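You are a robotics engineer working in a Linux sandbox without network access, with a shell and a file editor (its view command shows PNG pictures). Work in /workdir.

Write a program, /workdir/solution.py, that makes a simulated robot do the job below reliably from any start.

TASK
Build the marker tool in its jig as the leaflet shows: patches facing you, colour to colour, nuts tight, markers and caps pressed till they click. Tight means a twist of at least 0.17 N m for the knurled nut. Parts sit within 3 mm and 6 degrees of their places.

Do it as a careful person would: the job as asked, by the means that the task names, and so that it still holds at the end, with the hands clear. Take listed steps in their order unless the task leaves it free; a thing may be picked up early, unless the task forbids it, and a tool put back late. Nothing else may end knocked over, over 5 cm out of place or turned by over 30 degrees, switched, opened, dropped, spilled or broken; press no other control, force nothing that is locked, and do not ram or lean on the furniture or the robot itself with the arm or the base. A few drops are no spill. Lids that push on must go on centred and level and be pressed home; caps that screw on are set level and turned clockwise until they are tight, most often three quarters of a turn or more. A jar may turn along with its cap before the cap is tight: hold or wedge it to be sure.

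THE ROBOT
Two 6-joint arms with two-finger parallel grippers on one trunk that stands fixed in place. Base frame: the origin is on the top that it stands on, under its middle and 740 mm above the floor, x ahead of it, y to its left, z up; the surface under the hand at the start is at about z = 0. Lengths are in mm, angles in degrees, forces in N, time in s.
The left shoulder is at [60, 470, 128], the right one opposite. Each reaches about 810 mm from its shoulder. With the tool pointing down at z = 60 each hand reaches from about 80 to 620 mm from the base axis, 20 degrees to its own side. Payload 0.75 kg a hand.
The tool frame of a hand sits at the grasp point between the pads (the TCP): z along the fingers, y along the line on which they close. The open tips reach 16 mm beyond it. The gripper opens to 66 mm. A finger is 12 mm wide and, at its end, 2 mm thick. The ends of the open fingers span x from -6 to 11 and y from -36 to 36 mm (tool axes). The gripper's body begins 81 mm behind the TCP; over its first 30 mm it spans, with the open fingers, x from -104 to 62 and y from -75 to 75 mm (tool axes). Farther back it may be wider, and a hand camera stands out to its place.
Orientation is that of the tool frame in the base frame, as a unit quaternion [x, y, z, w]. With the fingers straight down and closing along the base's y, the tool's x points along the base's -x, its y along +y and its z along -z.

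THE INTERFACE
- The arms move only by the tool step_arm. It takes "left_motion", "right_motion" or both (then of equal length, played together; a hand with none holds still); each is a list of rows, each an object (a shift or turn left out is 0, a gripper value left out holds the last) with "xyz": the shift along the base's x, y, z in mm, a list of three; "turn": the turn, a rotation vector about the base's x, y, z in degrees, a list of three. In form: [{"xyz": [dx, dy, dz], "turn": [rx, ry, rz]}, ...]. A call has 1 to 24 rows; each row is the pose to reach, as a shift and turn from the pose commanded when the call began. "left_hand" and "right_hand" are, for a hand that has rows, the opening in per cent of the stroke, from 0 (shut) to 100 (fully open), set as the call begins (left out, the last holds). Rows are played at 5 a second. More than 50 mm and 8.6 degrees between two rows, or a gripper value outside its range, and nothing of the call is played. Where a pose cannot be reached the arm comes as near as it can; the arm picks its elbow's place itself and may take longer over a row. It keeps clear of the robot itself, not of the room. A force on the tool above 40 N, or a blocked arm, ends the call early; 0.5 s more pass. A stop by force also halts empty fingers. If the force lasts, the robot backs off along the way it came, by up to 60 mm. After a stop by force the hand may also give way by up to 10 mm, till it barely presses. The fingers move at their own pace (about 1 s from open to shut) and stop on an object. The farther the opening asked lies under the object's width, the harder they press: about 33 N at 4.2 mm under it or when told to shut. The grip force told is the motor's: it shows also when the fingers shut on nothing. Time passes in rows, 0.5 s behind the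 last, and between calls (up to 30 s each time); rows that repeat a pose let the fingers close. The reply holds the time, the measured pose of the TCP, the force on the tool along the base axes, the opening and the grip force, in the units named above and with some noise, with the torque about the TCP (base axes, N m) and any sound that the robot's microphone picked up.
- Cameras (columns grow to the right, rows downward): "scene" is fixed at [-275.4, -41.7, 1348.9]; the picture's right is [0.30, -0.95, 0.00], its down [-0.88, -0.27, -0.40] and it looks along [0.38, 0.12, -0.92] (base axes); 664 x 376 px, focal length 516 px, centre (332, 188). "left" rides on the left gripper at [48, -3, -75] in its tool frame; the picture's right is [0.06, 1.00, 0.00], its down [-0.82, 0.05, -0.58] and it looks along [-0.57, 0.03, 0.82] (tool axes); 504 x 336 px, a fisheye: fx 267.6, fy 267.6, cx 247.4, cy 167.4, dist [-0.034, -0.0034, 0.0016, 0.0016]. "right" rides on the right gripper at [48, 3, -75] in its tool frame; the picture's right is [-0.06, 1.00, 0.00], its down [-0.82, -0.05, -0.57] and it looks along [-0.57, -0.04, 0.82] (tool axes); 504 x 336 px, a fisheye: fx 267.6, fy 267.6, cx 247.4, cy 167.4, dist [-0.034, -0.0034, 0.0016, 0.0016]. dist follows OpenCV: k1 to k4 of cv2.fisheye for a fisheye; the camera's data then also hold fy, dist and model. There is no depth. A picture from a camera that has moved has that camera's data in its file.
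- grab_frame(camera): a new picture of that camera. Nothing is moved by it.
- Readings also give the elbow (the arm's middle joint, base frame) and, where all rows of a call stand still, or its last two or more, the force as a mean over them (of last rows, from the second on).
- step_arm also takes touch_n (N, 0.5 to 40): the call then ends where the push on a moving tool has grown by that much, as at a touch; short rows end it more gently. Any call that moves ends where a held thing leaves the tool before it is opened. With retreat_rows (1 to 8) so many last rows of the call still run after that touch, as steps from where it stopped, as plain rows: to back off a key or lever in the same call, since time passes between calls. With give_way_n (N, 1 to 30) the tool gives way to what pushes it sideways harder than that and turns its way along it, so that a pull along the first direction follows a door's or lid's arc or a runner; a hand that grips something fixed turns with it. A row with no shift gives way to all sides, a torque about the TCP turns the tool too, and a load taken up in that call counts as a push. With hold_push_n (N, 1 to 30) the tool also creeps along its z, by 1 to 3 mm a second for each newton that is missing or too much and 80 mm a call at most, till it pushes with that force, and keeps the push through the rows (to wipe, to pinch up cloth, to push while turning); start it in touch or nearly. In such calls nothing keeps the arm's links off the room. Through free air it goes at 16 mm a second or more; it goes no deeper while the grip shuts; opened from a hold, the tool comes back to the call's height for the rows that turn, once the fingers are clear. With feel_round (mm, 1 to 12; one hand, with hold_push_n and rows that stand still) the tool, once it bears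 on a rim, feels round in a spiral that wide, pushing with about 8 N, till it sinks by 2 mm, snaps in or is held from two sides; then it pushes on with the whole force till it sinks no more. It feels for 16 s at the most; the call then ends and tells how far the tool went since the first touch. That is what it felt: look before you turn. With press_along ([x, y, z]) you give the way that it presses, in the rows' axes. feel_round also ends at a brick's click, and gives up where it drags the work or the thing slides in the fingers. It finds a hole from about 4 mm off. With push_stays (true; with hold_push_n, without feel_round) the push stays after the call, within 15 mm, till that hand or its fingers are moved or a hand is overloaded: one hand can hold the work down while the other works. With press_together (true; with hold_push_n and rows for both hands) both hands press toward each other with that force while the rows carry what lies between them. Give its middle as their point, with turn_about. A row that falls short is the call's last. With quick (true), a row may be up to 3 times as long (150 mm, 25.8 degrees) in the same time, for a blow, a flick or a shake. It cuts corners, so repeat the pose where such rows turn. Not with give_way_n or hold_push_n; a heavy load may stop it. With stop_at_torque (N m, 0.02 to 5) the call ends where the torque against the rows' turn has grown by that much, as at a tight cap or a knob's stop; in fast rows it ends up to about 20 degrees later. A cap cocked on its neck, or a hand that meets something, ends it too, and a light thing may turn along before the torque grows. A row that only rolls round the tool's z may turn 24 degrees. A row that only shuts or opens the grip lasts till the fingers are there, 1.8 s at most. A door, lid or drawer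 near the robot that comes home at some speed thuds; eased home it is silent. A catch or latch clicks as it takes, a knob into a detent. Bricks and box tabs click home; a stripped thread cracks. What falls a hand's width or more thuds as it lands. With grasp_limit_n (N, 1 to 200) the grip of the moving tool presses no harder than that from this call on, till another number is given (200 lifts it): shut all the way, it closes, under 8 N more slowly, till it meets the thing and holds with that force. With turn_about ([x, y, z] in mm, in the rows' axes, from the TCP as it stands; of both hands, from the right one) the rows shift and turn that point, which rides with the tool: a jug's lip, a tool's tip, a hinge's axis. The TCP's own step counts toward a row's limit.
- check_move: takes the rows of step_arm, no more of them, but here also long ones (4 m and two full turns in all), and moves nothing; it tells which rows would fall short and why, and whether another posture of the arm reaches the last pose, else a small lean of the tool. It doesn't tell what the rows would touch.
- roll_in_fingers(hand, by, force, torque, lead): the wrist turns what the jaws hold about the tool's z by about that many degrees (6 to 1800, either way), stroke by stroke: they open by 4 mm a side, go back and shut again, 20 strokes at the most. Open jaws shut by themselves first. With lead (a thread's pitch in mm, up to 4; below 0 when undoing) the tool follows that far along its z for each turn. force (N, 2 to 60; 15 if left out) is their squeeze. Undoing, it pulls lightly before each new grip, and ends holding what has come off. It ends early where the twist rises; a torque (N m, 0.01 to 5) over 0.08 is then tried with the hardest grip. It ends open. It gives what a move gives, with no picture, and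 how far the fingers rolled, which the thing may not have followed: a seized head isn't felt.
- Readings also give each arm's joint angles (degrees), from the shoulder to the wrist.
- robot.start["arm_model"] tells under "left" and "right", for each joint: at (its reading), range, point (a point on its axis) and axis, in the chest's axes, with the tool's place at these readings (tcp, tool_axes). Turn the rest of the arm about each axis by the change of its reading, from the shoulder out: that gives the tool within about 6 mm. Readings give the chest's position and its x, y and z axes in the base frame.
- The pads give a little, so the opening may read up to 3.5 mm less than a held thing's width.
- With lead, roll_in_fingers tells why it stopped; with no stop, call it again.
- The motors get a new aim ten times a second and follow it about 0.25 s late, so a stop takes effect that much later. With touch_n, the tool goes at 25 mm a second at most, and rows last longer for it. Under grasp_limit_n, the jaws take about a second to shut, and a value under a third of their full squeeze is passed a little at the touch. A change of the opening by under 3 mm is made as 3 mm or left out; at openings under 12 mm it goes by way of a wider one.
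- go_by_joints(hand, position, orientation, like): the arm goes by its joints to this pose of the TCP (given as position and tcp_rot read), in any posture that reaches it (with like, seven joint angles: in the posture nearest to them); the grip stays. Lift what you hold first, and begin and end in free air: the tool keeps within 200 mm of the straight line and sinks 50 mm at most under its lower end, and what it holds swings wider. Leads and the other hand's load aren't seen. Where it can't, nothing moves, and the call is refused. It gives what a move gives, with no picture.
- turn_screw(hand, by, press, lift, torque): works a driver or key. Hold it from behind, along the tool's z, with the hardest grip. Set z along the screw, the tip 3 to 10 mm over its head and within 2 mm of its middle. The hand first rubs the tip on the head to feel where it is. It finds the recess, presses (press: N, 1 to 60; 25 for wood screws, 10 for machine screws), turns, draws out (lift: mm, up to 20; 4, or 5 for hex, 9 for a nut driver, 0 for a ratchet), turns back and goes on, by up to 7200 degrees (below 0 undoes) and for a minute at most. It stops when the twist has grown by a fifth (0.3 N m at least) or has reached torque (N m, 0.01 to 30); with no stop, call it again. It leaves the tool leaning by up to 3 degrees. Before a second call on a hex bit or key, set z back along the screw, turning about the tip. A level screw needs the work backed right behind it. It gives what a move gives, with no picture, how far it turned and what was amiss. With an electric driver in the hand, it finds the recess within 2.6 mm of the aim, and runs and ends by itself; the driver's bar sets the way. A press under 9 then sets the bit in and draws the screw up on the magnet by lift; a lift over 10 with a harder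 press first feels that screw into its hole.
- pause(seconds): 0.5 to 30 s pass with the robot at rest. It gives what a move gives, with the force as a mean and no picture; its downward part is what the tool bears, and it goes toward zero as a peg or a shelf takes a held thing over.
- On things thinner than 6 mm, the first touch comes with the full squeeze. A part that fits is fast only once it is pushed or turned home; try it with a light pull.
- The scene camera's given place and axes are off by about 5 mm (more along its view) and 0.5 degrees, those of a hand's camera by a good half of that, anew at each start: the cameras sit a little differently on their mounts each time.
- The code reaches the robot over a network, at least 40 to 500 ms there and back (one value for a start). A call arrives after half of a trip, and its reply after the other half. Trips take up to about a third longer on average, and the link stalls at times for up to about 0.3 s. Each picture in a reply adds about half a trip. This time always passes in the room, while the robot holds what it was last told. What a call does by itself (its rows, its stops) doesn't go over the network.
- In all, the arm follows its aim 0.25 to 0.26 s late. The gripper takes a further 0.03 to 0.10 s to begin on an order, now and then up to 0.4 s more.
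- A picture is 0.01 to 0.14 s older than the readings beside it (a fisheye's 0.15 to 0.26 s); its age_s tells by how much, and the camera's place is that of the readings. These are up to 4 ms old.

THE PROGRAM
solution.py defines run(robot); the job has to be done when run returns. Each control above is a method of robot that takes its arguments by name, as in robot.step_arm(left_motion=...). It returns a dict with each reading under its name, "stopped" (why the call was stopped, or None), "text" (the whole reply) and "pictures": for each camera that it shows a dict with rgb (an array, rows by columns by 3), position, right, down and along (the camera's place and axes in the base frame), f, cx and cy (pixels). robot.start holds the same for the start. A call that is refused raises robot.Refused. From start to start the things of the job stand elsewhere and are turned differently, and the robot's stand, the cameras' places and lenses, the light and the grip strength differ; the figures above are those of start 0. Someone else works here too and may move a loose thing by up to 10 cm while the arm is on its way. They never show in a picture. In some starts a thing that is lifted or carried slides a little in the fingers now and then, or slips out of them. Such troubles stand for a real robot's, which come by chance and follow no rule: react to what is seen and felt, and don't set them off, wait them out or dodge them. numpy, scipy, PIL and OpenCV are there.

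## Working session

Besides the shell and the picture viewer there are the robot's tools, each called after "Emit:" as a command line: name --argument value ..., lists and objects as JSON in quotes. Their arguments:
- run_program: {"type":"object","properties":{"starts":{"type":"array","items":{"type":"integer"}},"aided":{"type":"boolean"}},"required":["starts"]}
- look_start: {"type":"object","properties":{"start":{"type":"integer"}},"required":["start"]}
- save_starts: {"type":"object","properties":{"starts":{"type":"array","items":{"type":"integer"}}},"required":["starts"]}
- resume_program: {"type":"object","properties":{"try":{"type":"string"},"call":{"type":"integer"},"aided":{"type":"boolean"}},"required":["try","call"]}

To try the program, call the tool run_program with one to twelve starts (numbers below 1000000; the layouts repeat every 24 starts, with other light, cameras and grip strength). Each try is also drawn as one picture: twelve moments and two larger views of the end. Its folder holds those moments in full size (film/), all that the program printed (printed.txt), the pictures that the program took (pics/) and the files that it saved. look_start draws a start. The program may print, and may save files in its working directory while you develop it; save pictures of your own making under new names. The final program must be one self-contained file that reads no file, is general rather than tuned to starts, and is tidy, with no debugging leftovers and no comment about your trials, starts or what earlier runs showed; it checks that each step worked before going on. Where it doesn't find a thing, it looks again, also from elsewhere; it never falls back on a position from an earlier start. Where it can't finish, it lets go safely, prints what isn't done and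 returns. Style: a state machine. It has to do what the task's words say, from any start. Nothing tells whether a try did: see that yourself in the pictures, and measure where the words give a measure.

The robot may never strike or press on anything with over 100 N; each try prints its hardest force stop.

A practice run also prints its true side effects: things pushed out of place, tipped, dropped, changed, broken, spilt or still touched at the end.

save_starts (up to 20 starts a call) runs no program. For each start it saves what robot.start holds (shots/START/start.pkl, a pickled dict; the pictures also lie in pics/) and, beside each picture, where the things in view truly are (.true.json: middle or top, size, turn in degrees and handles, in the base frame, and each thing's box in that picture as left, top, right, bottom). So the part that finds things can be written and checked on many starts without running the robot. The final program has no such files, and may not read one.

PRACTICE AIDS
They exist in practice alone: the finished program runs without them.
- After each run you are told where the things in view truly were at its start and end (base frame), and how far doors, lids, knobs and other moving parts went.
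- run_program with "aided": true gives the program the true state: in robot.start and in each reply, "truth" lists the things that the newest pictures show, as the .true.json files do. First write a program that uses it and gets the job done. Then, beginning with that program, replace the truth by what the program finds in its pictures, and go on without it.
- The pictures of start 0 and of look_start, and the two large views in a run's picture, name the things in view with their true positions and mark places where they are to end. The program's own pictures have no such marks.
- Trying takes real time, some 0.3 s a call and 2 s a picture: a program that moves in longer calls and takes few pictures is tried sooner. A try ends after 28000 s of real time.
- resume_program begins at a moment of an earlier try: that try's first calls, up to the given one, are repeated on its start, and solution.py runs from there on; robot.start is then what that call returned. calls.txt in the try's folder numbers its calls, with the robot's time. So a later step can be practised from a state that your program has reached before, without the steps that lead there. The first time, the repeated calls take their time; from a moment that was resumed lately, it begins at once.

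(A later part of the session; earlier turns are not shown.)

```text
[1048 t=1952] orange cap
the marker tool is built
real 1594 s cpu 189 s

start 231: the program ran to its end; ended at 1613 s after 976 calls; force stops 0; side effects: none; picture: runs/065_start231/film.png
truly, at the start (base frame, mm): tool housing middle [360.0, 184.0, 49.0], turned 143.0 degrees; retaining plate middle [325.0, 445.0, 21.0], turned -96.0 degrees; coil spring middle [221.0, 246.0, 25.0], turned 15.0 degrees; orange plunger middle [148.0, 331.0, 25.0], turned -38.0 degrees; coil spring middle [223.0, 578.0, 15.0], turned -171.0 degrees; purple plunger middle [408.0, 444.0, 25.0], turned 81.0 degrees; coil spring middle [89.0, 243.0, 15.0], turned 27.0 degrees; teal plunger middle [64.0, 316.0, 25.0], turned 123.0 degrees; orange marker middle [374.0, -57.0, 69.0], turned 101.0 degrees; orange marker cap middle [170.0, 11.0, 8.0], turned -69.0 degrees; purple marker middle [383.0, -108.0, 69.0], turned 101.0 degrees; purple marker cap middle [196.0, -62.0, 8.0], turned -106.0 degrees; teal marker middle [364.0, -5.0, 69.0], turned 101.0 degrees; teal marker cap middle [91.0, 148.0, 8.0], turned 12.0 degrees; knurled nut middle [466.0, -69.0, 8.0], turned -67.0 degrees; knurled nut middle [93.0, -89.0, 8.0], turned 54.0 degrees
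truly, at the end (base frame, mm): tool housing middle [220.0, 214.0, 59.0], turned -90.0 degrees; retaining plate middle [220.0, 215.0, 95.0], turned 90.0 degrees; orange plunger middle [220.0, 245.0, 81.0], turned -107.0 degrees; purple plunger middle [220.0, 214.0, 81.0], turned -19.0 degrees; teal plunger middle [220.0, 185.0, 81.0], turned 123.0 degrees; orange marker middle [220.0, 245.0, 127.0], turned 77.0 degrees; orange marker cap middle [220.0, 245.0, 175.0], turned 46.0 degrees; purple marker middle [220.0, 214.0, 127.0], turned 1.0 degrees; purple marker cap middle [220.0, 214.0, 175.0], turned 91.0 degrees; teal marker middle [220.0, 185.0, 127.0], turned 105.0 degrees; teal marker cap middle [220.0, 185.0, 175.0], turned -150.0 degrees; knurled nut middle [220.0, 149.0, 108.0], turned 178.0 degrees; knurled nut middle [220.0, 281.0, 108.0], turned -42.0 degrees; peg board middle [295.0, 448.0, 10.0], turned -96.0 degrees; clamp bar middle [318.0, -541.0, 8.0], turned -91.0 degrees; clamp bar middle [366.0, -549.0, 8.0], turned -89.0 degrees
0.74 14.3 2
  anchor [-0.03 -0.13  2.44] 0.57
  anchor goal [-0.12  0.07 -0.  ] 5.29
  hold [ 0.26  0.29 -0.27  0.01 -0.25 -0.01] 0.69 14.3 3
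  anchor [ 0.01 -0.24  2.68] 0.59
  anchor goal [-0.24  0.05 -0.  ] 5.29
  aligned [ 0.16 -0.33  0.81] [-0.02  0.03 -0.91]
  enter 13 [ 1.11 -0.98 11.96  0.68  1.86 -1.02] [-5.4  0.9 -0.8]
  sink 8 [ 0.13 -0.69  8.89 -0.11  0.28  0.16] [ 9.1 -2.7  2.6]
  sink 4 [-0.92 -0.68  4.51 -0.23  0.25 -0.08] [2.2 0.7 4.9]
  sink -1 [ 0.   -1.28  1.67 -0.63  0.09  0.22] [ 4.3 -1.7  8.5]
  press 10 [-0.91 -2.12  1.23 -0.83  0.45  0.33] [ 0.02  0.56 13.47] None
  HEARD snap
  press 16 [-0.54 -2.07  0.02 -0.75  0.51  0.29] [ 0.64  1.33 17.97] None
  drift [-0.64  0.57 -0.36] 0.63
  check [ 0.38 -0.01  1.77 -0.14  0.1  -0.  ] 0.65
[915 t=1514] purple cap
  inspect orange cap [165.54   9.4   10.6 ] [-0.35  0.94  0.02] 2 0.98
orange cap left aside cost 3.5 lean 90 35.2 35.2
  pick orange cap [ 0.43 -0.88 -2.74 -1.36 -0.51  0.1 ] 0.88
  pick orange cap [-0.02 -0.03  0.48  0.22  0.08  0.08] 0.89
  grip 14.3 [ 1.46 -0.19  0.58 -0.13  0.46 -0.06]
  hold [0.17 0.55 0.08 0.   0.01 0.41] 0.76 14.3 1
  hold [ 0.13  0.26  0.29  0.   -0.16  0.06] 0.68 14.3 2
  sink -0.3 [ 0.49 -0.97  1.09 -0.11 -0.05 -0.11] [ 2.4 -1.2 11.5]
[942 t=1558] orange cap
  inspect orange cap [364.07 200.06  10.06] [-0.01 -1.   -0.  ] 2 1.05
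orange cap left  cost 13.3 lean 55 35.2 35.2
  pick orange cap [-0.48 -0.12 -1.2   0.12 -0.    0.32] 1.01
  pick orange cap [ 0.15 -0.02  0.22 -0.01 -0.   -0.08] 1.02
  grip 14.3 [ 0.22 -0.07 -0.37 -0.08  0.11  0.32]
  hold [-0.9  -0.05 -0.03  0.26 -0.8  -0.38] 0.81 14.3 1
  hold [-0.84  0.12  0.01  0.1  -0.79 -0.14] 0.77 14.3 2
  anchor [ 0.02 -0.05  2.68] 0.6
  anchor goal [-0.06  0.   -0.  ] 5.52
  hold [-0.78  0.2  -0.03  0.05 -0.77 -0.05] 0.74 14.3 3
  anchor [0.02 0.19 2.97] 0.6
  anchor goal [ 0.17 -0.12 -0.  ] 5.52
  aligned [0.33 0.16 0.06] [-0.11 -0.16 -0.65]
  enter 13 [ 1.94 -0.29 12.25  0.37  1.68 -0.72] [-4.2  0.4 -0.4]
  sink 8 [-0.36 -0.61  7.37 -0.12  0.06 -0.26] [ 9.6 -1.2  1.6]
  sink 4 [-0.31  0.26  4.95  0.04  0.1   0.09] [ 1.7 -1.6  4.8]
  sink -1 [-0.31 -1.68  1.44 -0.58  0.04  0.02] [1.7 1.6 9.2]
  press 10 [-1.41 -2.29  0.89 -0.76  0.35 -0.01] [ 0.66  2.03 15.4 ] None
  HEARD snap
  press 16 [-1.68 -2.69 -0.01 -0.61  0.62  0.01] [-1.02  1.97 18.25] None
  drift [-1.49 -1.18  0.98] 0.63
  check [ 0.72  0.82 -0.04 -0.12  0.15 -0.  ] 0.62
[975 t=1608] orange cap
the marker tool is built
real 1458 s cpu 199 s

start 233: the program ran to its end; ended at 1357 s after 806 calls; force stops 0; side effects: none; picture: runs/065_start233/film.png
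truly, at the start (base frame, mm): tool housing middle [441.0, 215.0, 49.0], turned -120.0 degrees; retaining plate middle [373.0, 469.0, 21.0], turned -93.0 degrees; coil spring middle [321.0, 592.0, 10.0], turned 171.0 degrees; orange plunger middle [197.0, 368.0, 25.0], turned 25.0 degrees; coil spring middle [236.0, 223.0, 25.0], turned 85.0 degrees; purple plunger middle [452.0, 434.0, 25.0], turned -41.0 degrees; coil spring middle [173.0, 258.0, 15.0], turned 54.0 degrees; teal plunger middle [328.0, 310.0, 25.0], turned -48.0 degrees; orange marker middle [395.0, -30.0, 69.0], turned 90.0 degrees; orange marker cap middle [113.0, 174.0, 8.0], turned -47.0 degrees; purple marker middle [395.0, -82.0, 69.0], turned 90.0 degrees; purple marker cap middle [394.0, -153.0, 8.0], turned 32.0 degrees; teal marker middle [395.0, 22.0, 69.0], turned 90.0 degrees; teal marker cap middle [363.0, 140.0, 8.0], turned 42.0 degrees; knurled nut middle [213.0, -65.0, 8.0], turned -39.0 degrees; knurled nut middle [260.0, 73.0, 8.0], turned -75.0 degrees
truly, at the end (base frame, mm): tool housing middle [270.0, 215.0, 59.0], turned -90.0 degrees; retaining plate middle [270.0, 215.0, 95.0], turned 90.0 degrees; orange plunger middle [270.0, 245.0, 81.0], turned -33.0 degrees; purple plunger middle [270.0, 215.0, 81.0], turned -135.0 degrees; teal plunger middle [270.0, 185.0, 81.0], turned -138.0 degrees; orange marker middle [270.0, 245.0, 127.0], turned 76.0 degrees; orange marker cap middle [270.0, 245.0, 175.0], turned 58.0 degrees; purple marker middle [270.0, 215.0, 127.0], turned 45.0 degrees; purple marker cap middle [270.0, 215.0, 175.0], turned 30.0 degrees; teal marker middle [270.0, 185.0, 127.0], turned 90.0 degrees; teal marker cap middle [270.0, 185.0, 175.0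], turned -179.0 degrees; knurled nut middle [270.0, 149.0, 108.0], turned -122.0 degrees; knurled nut middle [270.0, 281.0, 108.0], turned -129.0 degrees; peg board middle [342.0, 470.0, 10.0], turned -93.0 degrees; clamp bar middle [368.0, -541.0, 8.0], turned -91.0 degrees; contour slice middle [325.0, -310.0, 31.0], turned -91.0 degrees
0.14] 0.78 14.3 2
  anchor [-0.05 -0.64  1.43] 0.62
  anchor goal [-0.63 -0.13 -0.  ] 5.25
  hold [-0.49  0.24 -0.18  0.09 -0.31 -0.12] 0.76 14.3 3
  anchor [-0.02 -0.61  1.12] 0.69
  anchor goal [-0.59 -0.15 -0.  ] 5.51
  aligned [-0.02 -0.44  0.66] [ 0.22  0.   -0.55]
  enter 13 [ 1.56 -1.91 19.78 -0.13  0.61 -0.03] [-5.9  6.2  6.8]
trouble: the purple cap does not go in
  hold [-0.5   0.22 -0.17  0.11 -0.32 -0.15] 0.76 14.3 3
  anchor [-0.03 -0.56  1.26] 0.64
  anchor goal [-0.53 -0.12 -0.  ] 5.35
  hold [-0.48  0.22 -0.2   0.11 -0.32 -0.16] 0.76 14.3 3
  anchor [-0.05 -0.34  1.2 ] 0.67
  anchor goal [-0.33 -0.04 -0.  ] 5.35
  aligned [-0.06 -0.34  0.41] [0.63 0.32 0.09]
  enter 13 [ 0.99 -0.76 12.67  1.3   1.57  0.18] [-2.4  2.6  1.7]
  sink 8 [ 0.1  -0.94  7.3   0.17 -0.08 -0.13] [ 8.7 -5.3  2.2]
  sink 4 [ 1.22 -0.39  3.78 -0.12 -0.3   0.02] [-0.1 -2.7  4.7]
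  sink -1 [ 0.07 -0.89  0.33 -0.4  -0.11  0.08] [-2.8  3.5  4.9]
  press 10 [ 0.71 -1.28 -0.22 -0.49 -0.05  0.03] [-2.56  3.57 13.71] None
  HEARD snap
  press 16 [ 0.12 -1.14 -1.32 -0.44  0.1   0.15] [-0.78  1.73 17.49] None
  drift [ 1.04 -0.53  0.42] 0.56
  check [-1.3   0.02 -0.32 -0.09 -0.01  0.  ] 0.65
[768 t=1292] purple cap
  inspect orange cap [110.39 174.88   7.92] [-0.68  0.73  0.01] 2 0.99
orange cap left  cost 13.4 lean 55 35.2 35.2
  pick orange cap [ 0.52 -0.45 -0.66 -0.71 -0.66  0.21] 0.83
  pick orange cap [-0.53  0.49  0.53 -0.06 -0.05  0.24] 0.77
  grip 14.5 [-0.6  -0.97  0.51  0.44 -0.24 -0.04]
  hold [-0.13  0.59  0.95 -0.29 -0.83  0.42] 0.78 14.5 1
  hold [-0.09  0.69  0.98 -0.34 -0.77  0.49] 0.76 14.5 2
  anchor [0.01 0.1  0.65] 0.59
  anchor goal [ 0.09 -0.06 -0.  ] 4.76
  hold [-0.08  0.73  0.98 -0.36 -0.77  0.52] 0.74 14.5 3
  anchor [ 0.12  0.71 -0.03] 0.54
  anchor goal [ 0.57 -0.43 -0.  ] 4.84
  aligned [0.23 0.02 0.31] [0.06 0.35 0.39]
  enter 13 [ 1.32 -0.45 12.98  0.49  1.85  0.45] [-4.   1.3  0.8]
  sink 8 [ 0.06  0.38  8.17  0.16  0.1  -0.04] [11.  -2.8  0.1]
  sink 4 [-0.44  0.12  3.48 -0.16 -0.12 -0.27] [1.5 0.5 5.5]
  sink -1 [ 0.56 -0.65  0.42 -0.29 -0.24 -0.02] [1.9 1.1 7.1]
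  press 10 [-0.02 -1.7  -0.05 -0.71  0.18  0.2 ] [ 1.81 -0.43 14.06] None
  press 16 [-0.49 -1.89 -0.41 -0.73  0.4   0.1 ] [-2.95  1.01 16.36] None
  HEARD snap
  press 22 [ 0.12 -2.2  -1.24 -0.84  0.7   0.23] [-0.32  1.45 21.1 ] None
  drift [-1.2  -2.77  0.29] 0.64
  check [ 0.12  1.1  -0.48  0.07  0.25 -0.  ] 0.57
[805 t=1351] orange cap
the marker tool is built
real 1296 s cpu 152 s

start 234: the program ran to its end; ended at 1475 s after 738 calls; force stops 0; side effects: none; picture: runs/065_start234/film.png
truly, at the start (base frame, mm): tool housing middle [316.0, 216.0, 49.0], turned -126.0 degrees; retaining plate middle [368.0, 437.0, 21.0], turned -94.0 degrees; coil spring middle [221.0, 419.0, 15.0], turned 71.0 degrees; orange plunger middle [467.0, 469.0, 25.0], turned -12.0 degrees; coil spring middle [308.0, 319.0, 10.0], turned 168.0 degrees; purple plunger middle [447.0, 172.0, 25.0], turned 167.0 degrees; coil spring middle [83.0, 325.0, 15.0], turned 21.0 degrees; teal plunger middle [400.0, 588.0, 25.0], turned -98.0 degrees; orange marker middle [395.0, 24.0, 69.0], turned 106.0 degrees; orange marker cap middle [267.0, -132.0, 8.0], turned 171.0 degrees; purple marker middle [410.0, -26.0, 69.0], turned 106.0 degrees; purple marker cap middle [172.0, 59.0, 8.0], turned 34.0 degrees; teal marker middle [381.0, 74.0, 69.0], turned 106.0 degrees; teal marker cap middle [245.0, 27.0, 8.0], turned -51.0 degrees; knurled nut middle [86.0, 106.0, 8.0], turned 22.0 degrees; knurled nut middle [110.0, 56.0, 8.0], turned -87.0 degrees
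truly, at the end (base frame, mm): tool housing middle [220.0, 215.0, 59.0], turned -90.0 degrees; retaining plate middle [221.0, 214.0, 95.0], turned -90.0 degrees; orange plunger middle [220.0, 244.0, 81.0], turned -104.0 degrees; purple plunger middle [220.0, 214.0, 81.0], turned 164.0 degrees; teal plunger middle [220.0, 185.0, 81.0], turned -135.0 degrees; orange marker middle [220.0, 244.0, 127.0], turned 76.0 degrees; orange marker cap middle [220.0, 244.0, 175.0], turned 91.0 degrees; purple marker middle [220.0, 214.0, 127.0], turned 75.0 degrees; purple marker cap middle [220.0, 214.0, 175.0], turned 148.0 degrees; teal marker middle [220.0, 185.0, 127.0], turned 105.0 degrees; teal marker cap middle [220.0, 185.0, 175.0], turned 149.0 degrees; knurled nut middle [220.0, 281.0, 108.0], turned -11.0 degrees; knurled nut middle [220.0, 149.0, 108.0], turned 167.0 degrees; clamp bar middle [318.0, -541.0, 8.0], turned -91.0 degrees; peg board middle [337.0, 439.0, 10.0], turned -94.0 degrees; clamp bar middle [366.0, -549.0, 8.0], turned -89.0 degrees
 [-0.28  0.52 -0.35 -0.39 -0.08  0.57] 0.63 14.2 3
  anchor [0.01 0.76 2.22] 0.5
  anchor goal [ 0.72 -0.18 -0.  ] 4.45
  aligned [ 0.17 -0.25  0.85] [-0.07  0.14 -0.04]
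  enter 13 [ 1.53 -0.3  13.94  0.56  1.71 -0.05] [-3.7  2.8  0. ]
  sink 8 [ 0.03 -0.02  8.74 -0.05 -0.08 -0.1 ] [ 8.2 -2.6  1.6]
  sink 4 [ 0.4  -0.44  5.13 -0.15  0.12  0.07] [0.4 0.  5.8]
  sink -1 [-0.88 -0.79  0.64 -0.44  0.05  0.03] [-2.1  2.1  3.6]
  press 10 [ 0.05 -2.03 -0.01 -0.61  0.18  0.24] [ 0.32  1.78 12.83] None
  HEARD snap
  press 16 [-0.03 -2.46 -1.06 -0.65  0.41  0.13] [-1.02  0.4  16.06] None
  drift [ 1.21  0.58 -0.8 ] 0.55
  check [-0.35  0.1   1.41 -0.27 -0.03 -0.  ] 0.59
[673 t=1333] purple cap
  inspect orange cap [ 265.37 -130.27    9.35] [-0.99  0.16  0.  ] 2 0.99
orange cap right aside cost 5.1 lean 90 35.2 35.2
  pick orange cap [-0.33 -0.58  0.    0.04  0.23  0.2 ] 1.02
  pick orange cap [-0.03 -0.03  0.61 -0.01 -0.05  0.1 ] 1.03
  grip 14.5 [ 0.33 -0.63 -1.46 -0.03  0.15  0.11]
  hold [-0.43  0.54  0.08 -0.    0.13  0.96] 0.68 14.2 1
  hold [-0.43  0.45  0.18 -0.    0.08  0.85] 0.64 14.2 2
  sink -0.3 [-0.54  2.1   3.25  0.04 -0.05 -0.08] [-0.1  1.6 16.4]
[700 t=1395] orange cap
  inspect orange cap [160.78   2.14   8.74] [ 1.   -0.02  0.  ] 2 0.58
orange cap left  cost 13.7 lean 55 35.2 35.2
  pick orange cap [-0.11  1.25 -1.21  0.    0.2   1.27] 1.02
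  pick orange cap [-0.13 -0.03 -0.   -0.    0.13  0.01] 1.08
  grip 14.2 [ 0.06 -0.58  0.53 -0.01  0.13  0.17]
  hold [-0.15  0.59 -0.63  0.06 -0.08 -0.09] 0.82 14.2 1
  hold [-0.08  0.48 -0.66  0.1  -0.01 -0.15] 0.77 14.2 2
  anchor [-0.06  0.41  1.75] 0.57
  anchor goal [ 0.37  0.19 -0.  ] 4.11
  hold [-0.07  0.43 -0.68  0.04  0.01 -0.06] 0.74 14.2 3
  anchor [-0.07  0.59  1.82] 0.72
  anchor goal [ 0.53  0.26 -0.  ] 4.55
  aligned [ 0.13 -0.22  0.58] [ 0.41  0.69 -0.39]
  enter 13 [ 0.94 -1.22 12.49  1.2   2.38 -0.33] [-5.   0.9 -4.4]
  sink 8 [ 0.29  0.11  8.42 -0.01  0.3   0.35] [ 5.9 -5.1  2.2]
  sink 4 [ 0.41 -0.22  4.75  0.14  0.1   0.28] [-0.4  3.   5.1]
  sink -1 [ 0.81 -0.92  0.47 -0.02  0.    0.11] [-1.3  1.3  4.3]
  press 10 [ 1.06 -0.69 -0.17 -0.36  0.26  0.49] [-1.05  3.15 10.52] None
  press 16 [ 1.12 -0.79 -0.34 -0.48  0.28  0.38] [-4.33  2.22 15.13] None
  HEARD snap
  press 22 [ 0.7  -0.47 -1.36 -0.31  0.41  0.24] [-1.98  3.04 20.23] None
  drift [ 0.46 -0.55  0.4 ] 0.54
  check [-0.13  0.66 -0.   -0.08 -0.33  0.  ] 0.68
[737 t=1470] orange cap
the marker tool is built
real 1234 s cpu 142 s

start 235: the program ran to its end; ended at 2265 s after 1159 calls; force stops 0; side effects: none; picture: runs/065_start235/film.png
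truly, at the start (base frame, mm): tool housing middle [368.0, 206.0, 49.0], turned -38.0 degrees; retaining plate middle [312.0, 497.0, 21.0], turned -88.0 degrees; coil spring middle [193.0, 495.0, 10.0], turned 87.0 degrees; orange plunger middle [157.0, 275.0, 25.0], turned 104.0 degrees; coil spring middle [417.0, 457.0, 15.0], turned 174.0 degrees; purple plunger middle [372.0, 315.0, 25.0], turned -138.0 degrees; coil spring middle [492.0, 497.0, 15.0], turned -133.0 degrees; teal plunger middle [182.0, 417.0, 25.0], turned 27.0 degrees; orange marker middle [418.0, -76.0, 69.0], turned 74.0 degrees; orange marker cap middle [372.0, 76.0, 8.0], turned -20.0 degrees; purple marker middle [404.0, -126.0, 69.0], turned 74.0 degrees; purple marker cap middle [107.0, 155.0, 8.0], turned -159.0 degrees; teal marker middle [433.0, -26.0, 69.0], turned 74.0 degrees; teal marker cap middle [165.0, 100.0, 8.0], turned -32.0 degrees; knurled nut middle [229.0, -99.0, 8.0], turned 116.0 degrees; knurled nut middle [247.0, -46.0, 8.0], turned -99.0 degrees
truly, at the end (base frame, mm): tool housing middle [270.0, 215.0, 59.0], turned -90.0 degrees; retaining plate middle [270.0, 214.0, 95.0], turned -90.0 degrees; orange plunger middle [270.0, 245.0, 81.0], turned 74.0 degrees; purple plunger middle [270.0, 215.0, 81.0], turned 156.0 degrees; teal plunger middle [270.0, 185.0, 81.0], turned -42.0 degrees; orange marker middle [270.0, 245.0, 127.0], turned 75.0 degrees; orange marker cap middle [270.0, 245.0, 175.0], turned -164.0 degrees; purple marker middle [270.0, 215.0, 127.0], turned -11.0 degrees; purple marker cap middle [270.0, 215.0, 175.0], turned 1.0 degrees; teal marker middle [270.0, 185.0, 127.0], turned 76.0 degrees; teal marker cap middle [270.0, 185.0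, 175.0], turned -125.0 degrees; knurled nut middle [270.0, 149.0, 108.0], turned 18.0 degrees; knurled nut middle [270.0, 281.0, 108.0], turned -98.0 degrees; peg board middle [281.0, 495.0, 10.0], turned -88.0 degrees; clamp bar middle [368.0, -541.0, 8.0], turned -91.0 degrees; contour slice middle [325.0, -310.0, 31.0], turned -91.0 degrees
.04  0.16] 0.7 13.9 3
  anchor [-0.   -0.08 -0.65] 0.52
  anchor goal [ 0.44 -0.9  -0.  ] 3.82
  hold [-0.87  0.31 -1.12 -0.13  0.07  0.18] 0.71 13.9 3
  anchor [ 0.07 -0.04 -0.87] 0.56
  anchor goal [ 0.52 -0.95 -0.  ] 5.17
  aligned [-0.33 -0.21 -1.03] [ 0.37  0.51 -0.06]
  enter 13 [ 0.48 -1.64 18.31  0.42  0.63  0.23] [-2.9  5.2  5.4]
trouble: the orange cap does not go in
  hold [-0.86  0.31 -1.13 -0.16  0.05  0.22] 0.73 13.9 3
  sink -0.3 [-0.73  1.22 -0.52  0.01  0.24 -0.05] [-3.2  3.1  4.5]
[1094 t=2148] orange cap
  inspect orange cap [178.64  13.55   6.16] [ 1.   -0.01 -0.  ] 2 0.88
orange cap left  cost 12.4 lean 55 35.2 35.2
  pick orange cap [-0.69  0.38  2.67 -0.   -0.07  0.09] 1.03
  pick orange cap [0.13 0.08 0.15 0.   0.09 0.01] 1.07
  grip 13.9 [-0.25  0.11  0.37  0.03  0.17 -0.14]
  hold [-1.1   0.32 -0.56 -0.12 -0.28  0.17] 0.77 13.9 1
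  hold [-1.11  0.31 -0.49 -0.12 -0.28  0.17] 0.73 13.9 2
  anchor [-0.02  0.85 -1.89] 0.54
  anchor goal [ 1.15  1.12 -0.  ] 4.81
  hold [-1.08  0.29 -0.51 -0.14 -0.23  0.19] 0.7 13.9 3
  anchor [-0.06  0.01 -0.91] 0.51
  anchor goal [ 0.36  0.74 -0.  ] 4.87
  aligned [-0.14 -0.29 -0.25] [ 0.43  0.48 -0.53]
  enter 13 [ 0.55 -1.68 17.97  0.53  0.82 -0.9 ] [-6.7  6.1  4.3]
trouble: the orange cap does not go in
  hold [-1.02  0.27 -0.58 -0.14 -0.21  0.2 ] 0.71 13.9 3
  anchor [ 0.01 -0.51 -0.4 ] 0.56
  anchor goal [-0.84 -0.97 -0.  ] 4.57
  hold [-1.01  0.28 -0.59 -0.14 -0.21  0.2 ] 0.7 13.9 3
  anchor [ 0.08 -0.21 -0.96] 0.56
  anchor goal [-0.52 -0.9  -0.  ] 5.04
  aligned [0.17 0.11 0.45] [0.08 0.13 0.25]
  enter 13 [ 1.72 -0.69 18.05 -0.08  0.64  0.32] [-6.2  2.8  3.1]
trouble: the orange cap does not go in
  hold [-1.05  0.28 -0.55 -0.13 -0.22  0.19] 0.7 13.9 3
  anchor [-0.02  0.5  -1.41] 0.48
  anchor goal [-0.56  1.91 -0.  ] 4.91
  hold [-1.05  0.27 -0.56 -0.12 -0.23  0.17] 0.7 13.9 3
  anchor [ 0.04  0.62 -1.53] 0.55
  anchor goal [-0.39  1.92 -0.  ] 5.03
  aligned [ 0.81 -0.07  0.43] [ 0.29  0.22 -0.11]
  enter 13 [ 2.19 -0.15 13.06  0.98  1.35 -0.34] [-2.8  0.2 -0.2]
  sink 8 [ 0.01  0.7   7.3   0.4   0.   -0.1 ] [ 9.2 -2.4  3.2]
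  sink 4 [-1.28 -0.32  2.72  0.14  0.12 -0.28] [-1.3  0.1  5.1]
  sink -1 [ 0.96  0.77 -1.26  0.25 -0.04 -0.06] [-1.3  0.2  5.4]
  HEARD snap
  press 10 [ 0.99  1.   -2.63  0.06  0.52  0.91] [-0.97  1.38  9.34] None
  drift [-0.66  0.98 -0.75] 0.47
  check [-0.39  0.91 -1.1  -0.26  0.14 -0.  ] 0.64
[1158 t=2260] orange cap
the marker tool is built
real 1763 s cpu 181 s

start 238: the program ran to its end; ended at 1944 s after 1190 calls; force stops 0; side effects: none; picture: runs/065_start238/film.png
truly, at the start (base frame, mm): tool housing middle [371.0, 208.0, 49.0], turned -88.0 degrees; retaining plate middle [322.0, 403.0, 21.0], turned -89.0 degrees; coil spring middle [422.0, 334.0, 15.0], turned 19.0 degrees; orange plunger middle [276.0, 225.0, 25.0], turned 26.0 degrees; coil spring middle [195.0, 489.0, 15.0], turned -79.0 degrees; purple plunger middle [456.0, 501.0, 25.0], turned -38.0 degrees; coil spring middle [252.0, 270.0, 25.0], turned 74.0 degrees; teal plunger middle [388.0, 500.0, 25.0], turned 39.0 degrees; orange marker middle [350.0, -77.0, 69.0], turned 94.0 degrees; orange marker cap middle [106.0, 143.0, 8.0], turned -136.0 degrees; purple marker middle [354.0, -129.0, 69.0], turned 94.0 degrees; purple marker cap middle [223.0, -48.0, 8.0], turned -49.0 degrees; teal marker middle [347.0, -25.0, 69.0], turned 94.0 degrees; teal marker cap middle [225.0, 137.0, 18.0], turned -42.0 degrees; knurled nut middle [392.0, 55.0, 8.0], turned -93.0 degrees; knurled nut middle [191.0, -98.0, 8.0], turned 98.0 degrees
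truly, at the end (base frame, mm): tool housing middle [220.0, 165.0, 59.0], turned -90.0 degrees; retaining plate middle [220.0, 165.0, 95.0], turned -90.0 degrees; orange plunger middle [219.0, 195.0, 81.0], turned -62.0 degrees; purple plunger middle [220.0, 165.0, 81.0], turned -59.0 degrees; teal plunger middle [220.0, 135.0, 81.0], turned 11.0 degrees; orange marker middle [219.0, 195.0, 127.0], turned 32.0 degrees; orange marker cap middle [220.0, 195.0, 175.0], turned 75.0 degrees; purple marker middle [220.0, 165.0, 127.0], turned 2.0 degrees; purple marker cap middle [220.0, 165.0, 175.0], turned 0.0 degrees; teal marker middle [220.0, 135.0, 127.0], turned 89.0 degrees; teal marker cap middle [220.0, 135.0, 175.0], turned -163.0 degrees; knurled nut middle [220.0, 99.0, 108.0], turned 135.0 degrees; knurled nut middle [220.0, 231.0, 108.0], turned -57.0 degrees; peg board middle [291.0, 403.0, 10.0], turned -89.0 degrees; contour slice middle [275.0, -360.0, 31.0], turned -91.0 degrees; contour slice middle [385.0, -360.0, 43.0], turned -89.0 degrees
71 14.2 3
  anchor [ 0.02 -0.38  2.29] 0.53
  anchor goal [-1.09  0.05 -0.  ] 3.85
  hold [ 0.36  1.12 -0.34 -0.43  0.44  0.88] 0.67 14.2 3
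  anchor [ 0.1  -0.31  1.77] 0.54
  anchor goal [-1.16 -0.05 -0.  ] 3.85
  aligned [0.4  0.19 0.32] [-0.19  0.37 -0.41]
  enter 13 [ 1.22 -0.18 12.91  0.51  1.35 -0.39] [-5.   4.3  0.4]
  sink 8 [-0.16 -0.55  7.46 -0.03  0.11  0.02] [ 9.5 -7.2  0. ]
  sink 4 [ 0.25  0.02  4.49 -0.07 -0.03 -0.09] [ 3.  -1.5  4.2]
  sink -1 [ 0.52 -0.88  1.7  -0.33 -0.15 -0.07] [ 2.7 -1.2  7.8]
  press 10 [-0.55 -2.5   1.14 -0.75  0.63  0.11] [ 1.34 -0.76 15.11] None
  HEARD snap
  press 16 [-0.96 -2.45  0.48 -0.83  0.79  0.01] [ 0.02  0.67 19.11] None
  drift [0. 0. 0.] 0.0
  check [-0.13 -0.35 -0.72 -0.32 -0.02 -0.  ] 0.78
[1129 t=1839] purple cap
  inspect orange cap [110.33 145.35   6.25] [0.72 0.7  0.01] 2 0.96
orange cap left aside cost 4.3 lean 90 35.2 35.2
  pick orange cap [-0.05 -0.99  0.11 -0.49  0.51  0.02] 1.0
  pick orange cap [-0.01 -0.08 -0.26  0.02 -0.02  0.05] 1.04
  grip 14.4 [ 0.07  0.36 -0.14  0.01 -0.07  0.03]
  hold [-0.58  0.7   0.17  0.   -0.08 -0.07] 0.74 14.4 1
  hold [-0.63  0.41  0.37 -0.   -0.18 -0.41] 0.66 14.4 2
  sink -0.3 [ 0.31 -0.86  1.4   0.11 -0.17 -0.06] [ 1.7 -2.2  9.7]
[1153 t=1886] orange cap
  inspect orange cap [358.36 219.61   9.34] [-0.01 -1.    0.  ] 2 0.87
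orange cap left  cost 12.4 lean 55 35.2 35.2
  pick orange cap [-0.27  0.46 -0.46  0.17 -0.    0.17] 0.99
  pick orange cap [ 0.18  0.17  0.04  0.44 -0.   -0.01] 1.0
  grip 14.2 [-1.58  0.77  0.71 -0.   -0.5   0.24]
  hold [-1.12  0.67 -0.9  -0.29 -0.14  0.41] 0.77 14.2 1
  hold [-1.11  0.77 -0.82 -0.38 -0.1   0.54] 0.72 14.2 2
  anchor [ 0.03 -0.83  1.93] 0.53
  anchor goal [-0.76  0.34 -0.  ] 4.43
  hold [-1.1   0.84 -0.82 -0.43 -0.08  0.61] 0.67 14.2 3
  anchor [ 0.   -0.44  2.02] 0.53
  anchor goal [-0.4   0.22 -0.  ] 4.77
  aligned [ 0.09 -0.13  0.88] [ 0.16 -0.22 -0.03]
  enter 13 [ 1.06 -0.8  13.64  0.65  1.08 -0.1 ] [-1.1 -0.4  3.9]
  sink 8 [-0.23  0.01  8.1   0.05 -0.22 -0.05] [ 5.8 -3.8 -0.4]
  sink 4 [ 0.34 -0.75  2.82 -0.02 -0.04  0.03] [0.9 0.6 3.1]
  sink -1 [-0.59 -0.97 -0.13 -0.48  0.08  0.19] [ 1.6 -0.7  6. ]
  press 10 [-0.43 -1.31 -0.75 -0.68  0.39  0.16] [-0.35  0.33 12.22] None
  HEARD snap
  press 16 [-0.1  -1.83 -1.88 -0.82  0.62  0.15] [-1.16  1.53 15.87] None
  drift [ 0.18 -1.25  0.74] 0.59
  check [-1.1   1.28  0.12  0.03  0.02  0.  ] 0.56
[1189 t=1939] orange cap
the marker tool is built
real 1700 s cpu 223 s

start 241: the program ran to its end; ended at 1467 s after 867 calls; force stops 0; side effects: none; picture: runs/065_start241/film.png
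truly, at the start (base frame, mm): tool housing middle [350.0, 177.0, 49.0], turned 102.0 degrees; retaining plate middle [346.0, 405.0, 21.0], turned -90.0 degrees; coil spring middle [199.0, 491.0, 15.0], turned 166.0 degrees; orange plunger middle [416.0, 440.0, 25.0], turned -72.0 degrees; coil spring middle [417.0, 301.0, 15.0], turned 154.0 degrees; coil spring middle [488.0, 198.0, 15.0], turned 161.0 degrees; teal plunger middle [427.0, 366.0, 25.0], turned -158.0 degrees; orange marker middle [341.0, -85.0, 69.0], turned 103.0 degrees; orange marker cap middle [131.0, -10.0, 8.0], turned 113.0 degrees; purple marker middle [353.0, -135.0, 69.0], turned 103.0 degrees; purple marker cap middle [358.0, 53.0, 8.0], turned 179.0 degrees; teal marker middle [329.0, -34.0, 69.0], turned 103.0 degrees; teal marker cap middle [277.0, 179.0, 18.0], turned -86.0 degrees; knurled nut middle [439.0, -31.0, 8.0], turned 172.0 degrees; knurled nut middle [489.0, -46.0, 8.0], turned -167.0 degrees; marker stand middle [312.0, -91.0, 20.0], turned -77.0 degrees
truly, at the end (base frame, mm): tool housing middle [270.0, 165.0, 59.0], turned -90.0 degrees; retaining plate middle [270.0, 164.0, 95.0], turned -89.0 degrees; orange plunger middle [271.0, 194.0, 81.0], turned -163.0 degrees; purple plunger middle [270.0, 164.0, 81.0], turned -70.0 degrees; teal plunger middle [270.0, 135.0, 81.0], turned 162.0 degrees; orange marker middle [271.0, 194.0, 127.0], turned 76.0 degrees; orange marker cap middle [271.0, 194.0, 175.0], turned 37.0 degrees; purple marker middle [270.0, 164.0, 127.0], turned -6.0 degrees; purple marker cap middle [270.0, 164.0, 175.0], turned 165.0 degrees; teal marker middle [270.0, 135.0, 127.0], turned 105.0 degrees; teal marker cap middle [270.0,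 135.0, 175.0], turned -137.0 degrees; knurled nut middle [270.0, 231.0, 108.0], turned -125.0 degrees; knurled nut middle [270.0, 99.0, 108.0], turned -157.0 degrees; contour slice middle [325.0, -360.0, 31.0], turned -91.0 degrees; peg board middle [315.0, 405.0, 10.0], turned -90.0 degrees; contour slice middle [435.0, -360.0, 43.0], turned -89.0 degrees
.69 -0.22 -0.29  0.1   0.62] 0.56 14.3 3
  anchor [-0.03  0.23  2.33] 0.54
  anchor goal [ 0.23 -0.02 -0.  ] 3.99
  hold [-0.68  0.95 -0.06 -0.41 -0.03  0.88] 0.58 14.3 3
  anchor [0.   0.33 3.5 ] 0.55
  anchor goal [ 0.32 -0.08 -0.  ] 4.05
  aligned [-0.18  0.15 -0.27] [-0.02 -0.12 -0.67]
  enter 13 [ 0.89 -0.39 13.41  0.34  0.91 -0.6 ] [-4.2  1.1  0.9]
  sink 8 [ 0.36  0.28  8.38  0.01 -0.19 -0.24] [ 9.2 -4.5 -1.2]
  sink 4 [ 0.7  -0.15  3.97  0.04  0.12 -0.05] [-0.9  1.3  3.2]
  sink -1 [ 0.33 -0.73  1.51 -0.36  0.08 -0.18] [1.3 0.7 5.9]
  press 10 [ 1.2  -1.97  0.83 -0.8   0.1   0.24] [ 1.55  0.96 13.01] None
  HEARD snap
  press 16 [ 0.75 -2.86 -0.13 -0.79  0.51  0.26] [-0.72  1.95 15.9 ] None
  drift [0. 0. 0.] 0.0
  check [ 0.41 -0.18  1.14 -0.28 -0.05 -0.  ] 0.67
[806 t=1343] purple cap
  inspect orange cap [126.65  -8.54   8.61] [-0.39  0.92  0.  ] 2 1.07
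orange cap right aside cost 5.9 lean 100 35.2 35.2
  pick orange cap [-0.6   1.46 -0.83 -0.33 -0.14 -0.1 ] 0.95
  pick orange cap [ 0.15 -0.61  0.91 -0.24 -0.1   0.01] 0.85
  grip 14.3 [-0.23 -0.76 -0.03  0.08 -0.09  0.03]
  hold [0.04 0.61 0.55 0.01 0.37 0.08] 0.64 14.3 1
  hold [0.06 0.63 0.55 0.03 0.39 0.21] 0.63 14.3 2
  sink -0.3 [-0.12  0.49  0.18  0.25  0.07  0.21] [-0.4  3.7  7.6]
[832 t=1401] orange cap
  inspect orange cap [138.22  -1.62   9.29] [1. 0. 0.] 2 1.1
orange cap left  cost 15.6 lean 65 35.2 35.2
  pick orange cap [ 0.24  0.   -0.67 -0.    0.05 -0.02] 1.15
  pick orange cap [-0.05 -0.13  0.18  0.   -0.13  0.02] 1.14
  grip 14.3 [-0.2   0.23 -0.24  0.04 -0.08 -0.17]
  hold [ 0.2   0.63 -0.   -0.19  0.23  0.41] 0.76 14.3 1
  hold [ 0.31  0.65 -0.06 -0.19  0.27  0.41] 0.74 14.3 2
  anchor [0.01 0.74 2.55] 0.55
  anchor goal [ 0.54 -0.51 -0.  ] 3.92
  hold [ 0.35  0.67 -0.13 -0.18  0.27  0.37] 0.71 14.3 3
  anchor [-0.03  0.7   3.5 ] 0.47
  anchor goal [ 0.54 -0.46 -0.  ] 3.92
  aligned [ 0.26  0.17 -0.2 ] [ 0.31  0.71 -0.17]
  enter 13 [ 1.09 -0.25 11.94  0.9   1.87 -0.11] [-6.6  1.6 -0.6]
  sink 8 [ 0.72 -0.05  7.32  0.2   0.2  -0.39] [ 9.6 -4.2 -1.1]
  sink 4 [ 0.61 -0.43  4.42  0.05 -0.06 -0.08] [ 8.7 -3.9 -0.1]
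  sink -1 [ 0.8  -1.2   1.29 -0.29 -0.18  0.01] [-0.2  0.2  7.8]
  press 10 [ 0.05 -2.27  0.91 -0.63  0.26  0.29] [ 0.81  0.54 14.18] None
  HEARD snap
  press 16 [ 0.07 -2.55 -0.34 -0.58  0.56  0.31] [-4.43  3.05 16.72] None
  drift [0. 0. 0.] 0.0
  check [ 0.48 -0.31  0.93 -0.06  0.24  0.  ] 0.62
[866 t=1462] orange cap
the marker tool is built
real 1305 s cpu 167 s

start 221: the program ran to its end; ended at 1438 s after 781 calls; force stops 0; side effects: none; picture: runs/065_start221/film.png
truly, at the start (base frame, mm): tool housing middle [49.0, 255.0, 49.0], turned 60.0 degrees; retaining plate middle [283.0, 457.0, 21.0], turned -74.0 degrees; coil spring middle [226.0, 123.0, 25.0], turned -66.0 degrees; orange plunger middle [365.0, 319.0, 25.0], turned 4.0 degrees; coil spring middle [256.0, 271.0, 25.0], turned 71.0 degrees; purple plunger middle [411.0, 193.0, 25.0], turned 56.0 degrees; coil spring middle [310.0, 229.0, 15.0], turned 153.0 degrees; teal plunger middle [476.0, 496.0, 25.0], turned 54.0 degrees; orange marker middle [367.0, -70.0, 69.0], turned 93.0 degrees; orange marker cap middle [274.0, -157.0, 13.0], turned 146.0 degrees; purple marker middle [370.0, -122.0, 69.0], turned 93.0 degrees; purple marker cap middle [158.0, 177.0, 8.0], turned -147.0 degrees; teal marker middle [364.0, -18.0, 69.0], turned 93.0 degrees; teal marker cap middle [124.0, 57.0, 8.0], turned 163.0 degrees; knurled nut middle [117.0, -4.0, 8.0], turned -34.0 degrees; knurled nut middle [429.0, -107.0, 8.0], turned 2.0 degrees
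truly, at the end (base frame, mm): tool housing middle [219.0, 165.0, 59.0], turned -90.0 degrees; retaining plate middle [220.0, 164.0, 95.0], turned -90.0 degrees; orange plunger middle [219.0, 195.0, 81.0], turned -58.0 degrees; purple plunger middle [219.0, 165.0, 81.0], turned 12.0 degrees; teal plunger middle [219.0, 135.0, 81.0], turned 16.0 degrees; orange marker middle [219.0, 195.0, 127.0], turned 31.0 degrees; orange marker cap middle [219.0, 195.0, 175.0], turned 76.0 degrees; purple marker middle [219.0, 165.0, 127.0], turned 1.0 degrees; purple marker cap middle [219.0, 165.0, 175.0], turned 29.0 degrees; teal marker middle [219.0, 135.0, 127.0], turned 90.0 degrees; teal marker cap middle [219.0, 135.0, 175.0], turned -1.0 degrees; knurled nut middle [219.0, 231.0, 108.0], turned -117.0 degrees; knurled nut middle [219.0, 99.0, 108.0], turned 0.0 degrees; peg board middle [253.0, 449.0, 10.0], turned -74.0 degrees; contour slice middle [275.0, -360.0, 31.0], turned -91.0 degrees; contour slice middle [385.0, -360.0, 43.0], turned -89.0 degrees
 0.04  4.73  0.13 -0.01 -0.19] [ 8.1 -6.1  0.5]
  sink -1 [-0.09 -0.96  0.36 -0.44  0.06 -0.26] [ 3.2 -1.   5.7]
  press 10 [-1.06 -1.66  0.07 -0.56  0.66 -0.13] [-0.92  0.77 12.71] None
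  HEARD snap
  press 16 [-1.38 -1.45 -0.82 -0.37  0.85  0.03] [ 2.23  0.07 18.77] None
  drift [0. 0. 0.] 0.0
  check [ 0.52 -0.77 -0.01  0.1   0.11  0.  ] 0.69
[706 t=1294] purple cap
  inspect orange cap [ 274.25 -158.04   11.7 ] [-0.92 -0.35 -0.19] 2 0.47
orange cap right aside cost 5.7 lean 100 35.2 35.2
  pick orange cap [-2.14  1.81  1.08 -0.15 -2.45  2.86] 1.05
  pick orange cap [ 0.05 -0.3  -0.49 -0.25  0.53  0.03] 0.96
  grip 14.4 [-0.7  -0.48 -0.07  0.64 -0.49 -0.08]
  hold [-0.65  0.05 -0.91  0.1   0.69  0.72] 0.7 14.4 1
  hold [-0.62  0.04 -0.83  0.1   0.63  0.67] 0.68 14.1 2
  sink -0.3 [ 0.75  0.63  1.08  0.48  0.11 -0.06] [ 0.2  4.8 10.3]
[735 t=1356] orange cap
  inspect orange cap [139.5  -18.96   7.84] [1.   0.01 0.  ] 2 1.05
orange cap left  cost 14.6 lean 55 35.2 35.2
  pick orange cap [-0.52  0.26  0.31 -0.    0.2   0.07] 1.03
  pick orange cap [ 0.1  -0.07  0.11 -0.    0.06 -0.02] 1.05
  grip 14.1 [ 0.51 -0.84  0.    0.07 -0.13 -0.11]
  hold [-0.41  0.08 -0.81 -0.01 -0.44  0.01] 0.81 14.1 1
  hold [-0.38  0.13 -0.8  -0.09 -0.45  0.13] 0.75 14.1 2
  anchor [0.   0.47 2.53] 0.56
  anchor goal [ 0.4  -0.22 -0.  ] 4.0
  hold [-0.32  0.17 -0.85 -0.08 -0.43  0.12] 0.72 14.1 3
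  anchor [0.1  0.44 2.63] 0.52
  anchor goal [ 0.36 -0.32 -0.  ] 4.0
  aligned [-0.25  0.   -0.53] [ 0.07  0.31 -0.85]
  enter 13 [ 0.22 -3.16 19.72 -0.54  1.39 -0.6 ] [-5.8  3.5  9.5]
trouble: the orange cap does not go in
  hold [-0.32  0.17 -0.87 -0.1  -0.42  0.13] 0.72 14.1 3
  anchor [0.01 0.14 2.15] 0.59
  anchor goal [ 0.14 -0.1  -0.  ] 3.84
  hold [-0.32  0.17 -0.86 -0.11 -0.42  0.15] 0.72 14.1 3
  anchor [ 0.11 -0.11  2.11] 0.52
  anchor goal [-0.15 -0.06 -0.  ] 4.03
  aligned [-0.05  0.22 -0.11] [-0.13 -0.12 -0.79]
  enter 13 [ 1.02 -0.21 12.53  0.49  1.26 -0.89] [-5.   2.2 -1.7]
  sink 8 [ 0.43 -0.11  9.06  0.2   0.13 -0.11] [ 8.2 -2.8  1.2]
  sink 4 [ 0.86  0.22  4.52  0.07 -0.14 -0.11] [ 1.1 -0.1  3.2]
  sink -1 [ 0.8  -0.77  0.53 -0.22 -0.01  0.34] [1.7 0.7 6.5]
  press 10 [ 0.52 -2.44  0.21 -0.64  0.45  0.26] [-2.65  1.76 12.69] None
  HEARD snap
  press 16 [ 0.43 -2.91 -0.88 -0.59  0.88  0.23] [-0.46  1.06 16.35] None
  drift [-1.34 -1.99 -0.01] 0.54
  check [ 0.53  0.79 -0.23 -0.07  0.24 -0.  ] 0.6
[780 t=1433] orange cap
the marker tool is built
real 1325 s cpu 157 s
```

```bash
cd /workdir; cp -r src v/src_065; for r in runs/065*; do echo "== $r"; grep -E "^trouble" $r/printed.txt | sort | uniq -c; done; head -30 runs/065_start226/printed.txt
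```

```text
== runs/065_start221
      1 trouble: the orange cap does not go in
== runs/065_start223
      1 trouble: the purple cap is not where it was thought to be
      4 trouble: the spring does not go in
      1 trouble: the spring is not where it was thought to be
      2 trouble: the teal cap does not go in
== runs/065_start224
      1 trouble: the housing is not seated
      1 trouble: the left arm was stopped: stopped in row 6 (left hand): the held thing left the tool; the commanded pose is now the measured one
      1 trouble: the nut is not where it was
      6 trouble: the orange cap does not go in
      1 trouble: the orange cap is not where it was thought to be
      2 trouble: the plate does not go in
      6 trouble: the purple cap does not go in
      1 trouble: the purple marker is not where it was
      2 trouble: the teal cap does not go in
      1 trouble: the teal cap is not where it was thought to be
== runs/065_start226
      1 trouble: the purple marker does not go in
== runs/065_start227
      1 trouble: the nut does not go onto its stud
      1 trouble: the orange cap does not go in
      1 trouble: the plate does not go in
      5 trouble: the purple cap does not go in
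      2 trouble: the spring does not go in
      1 trouble: the spring is not where it was thought to be
      2 trouble: the teal cap does not go in
== runs/065_start229
      7 trouble: the orange cap does not go in
      3 trouble: the plate does not go in
      3 trouble: the spring does not go in
      1 trouble: the spring is not where it was thought to be
== runs/065_start231
      1 trouble: the nut does not go onto its stud
      6 trouble: the spring does not go in
== runs/065_start233
      1 trouble: the purple cap does not go in
      1 trouble: the purple cap is not where it was thought to be
      1 trouble: the spring does not go in
      2 trouble: the teal cap does not go in
== runs/065_start234
      1 trouble: the purple cap does not go in
      1 trouble: the purple cap is not where it was thought to be
== runs/065_start235
      6 trouble: the orange cap does not go in
      1 trouble: the orange cap is not where it was thought to be
     14 trouble: the purple cap does not go in
      1 trouble: the purple cap is not where it was thought to be
      2 trouble: the spring does not go in
      2 trouble: the teal cap does not go in
== runs/065_start238
      4 trouble: the plate does not go in
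      3 trouble: the purple cap does not go in
      3 trouble: the spring does not go in
      1 trouble: the spring is not where it was thought to be
     16 trouble: the teal cap does not go in
== runs/065_start241
      1 trouble: the purple cap does not go in
      3 trouble: the spring does not go in
646 467 [19 15 28 24 23 31 18 20 55 36 16 50 22 34 13  0 18 15  7 23] [0.07 0.06 0.08 0.02 0.02 0.02]
853 695 [39 20 41 32 37 55 30 32 67 40 34 78 32 45 22  4 19 21 12 35] [0.09 0.08 0.11 0.02 0.02 0.03]
[]
[45 t=66] housing
  inspect spring [261. 197.  25.] [0. 0. 1.] 2 0.7
spring left aside cost 4.5 lean 10 40.4 40.4
  pick spring [0. 0. 0. 0. 0. 0.] 0.65
  pick spring [0. 0. 0. 0. 0. 0.] 0.71
  grip 19.6 [-0.52 -0.35 -0.46 -0.05  0.09  0.15]
  hold [-1.41 -0.9  -0.25  0.    0.    0.  ] -0.05 19.6 0
  hold [-0.21  0.74 -0.04  0.    0.    0.  ] 0.54 19.6 0
  sink -0.3 [-0.05 -0.35 -0.23  0.16 -0.02 -0.2 ] [ 0.8 -2.   9.9]
[69 t=146] spring
housing left  cost 3.6 lean 0 54 54
  pick housing [-0.29  0.14 -0.04  0.34  0.63 -0.07] 1
  pick housing [-0.02  0.   -0.15 -0.06 -0.02 -0.01] 1
  grip 33.3 [ 0.14  0.41 -0.48  0.04  0.06 -0.15]
  hold [ 0.42  0.43 -0.05 -0.22  0.07  0.07] 0.77 33.3 1
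  hold [ 0.39  0.29 -0.03 -0.12  0.06  0.09] 0.79 33.3 2
  drift [-0.06 -0.    0.01] 0.87
  anchor [ 0.   -0.01  0.  ] 0.87
  anchor goal [-0.07 -0.    0.01] 3.43
  hold [ 0.34  0.31  0.01 -0.16  0.04  0.07] 0.78 33.3 3
  drift [0.82 1.22 2.2 ] 0.78
  anchor [0.03 0.01 0.07] 0.75
  anchor goal [0.81 1.16 2.27] 3.94
  aligned [ 0.11  0.37 -0.66] [ 0.52 -0.22  0.17]
  enter 3 [-0.58  1.51  5.52  1.03  0.24  0.02] [-1.2  1.3  3.8]
  sink -3 [-0.6  -0.25 -2.47  0.15  0.13 -0.11] [ 1.6 -1.4  8.5]
  drift [-0.14 -0.41  0.27] 0.76
```

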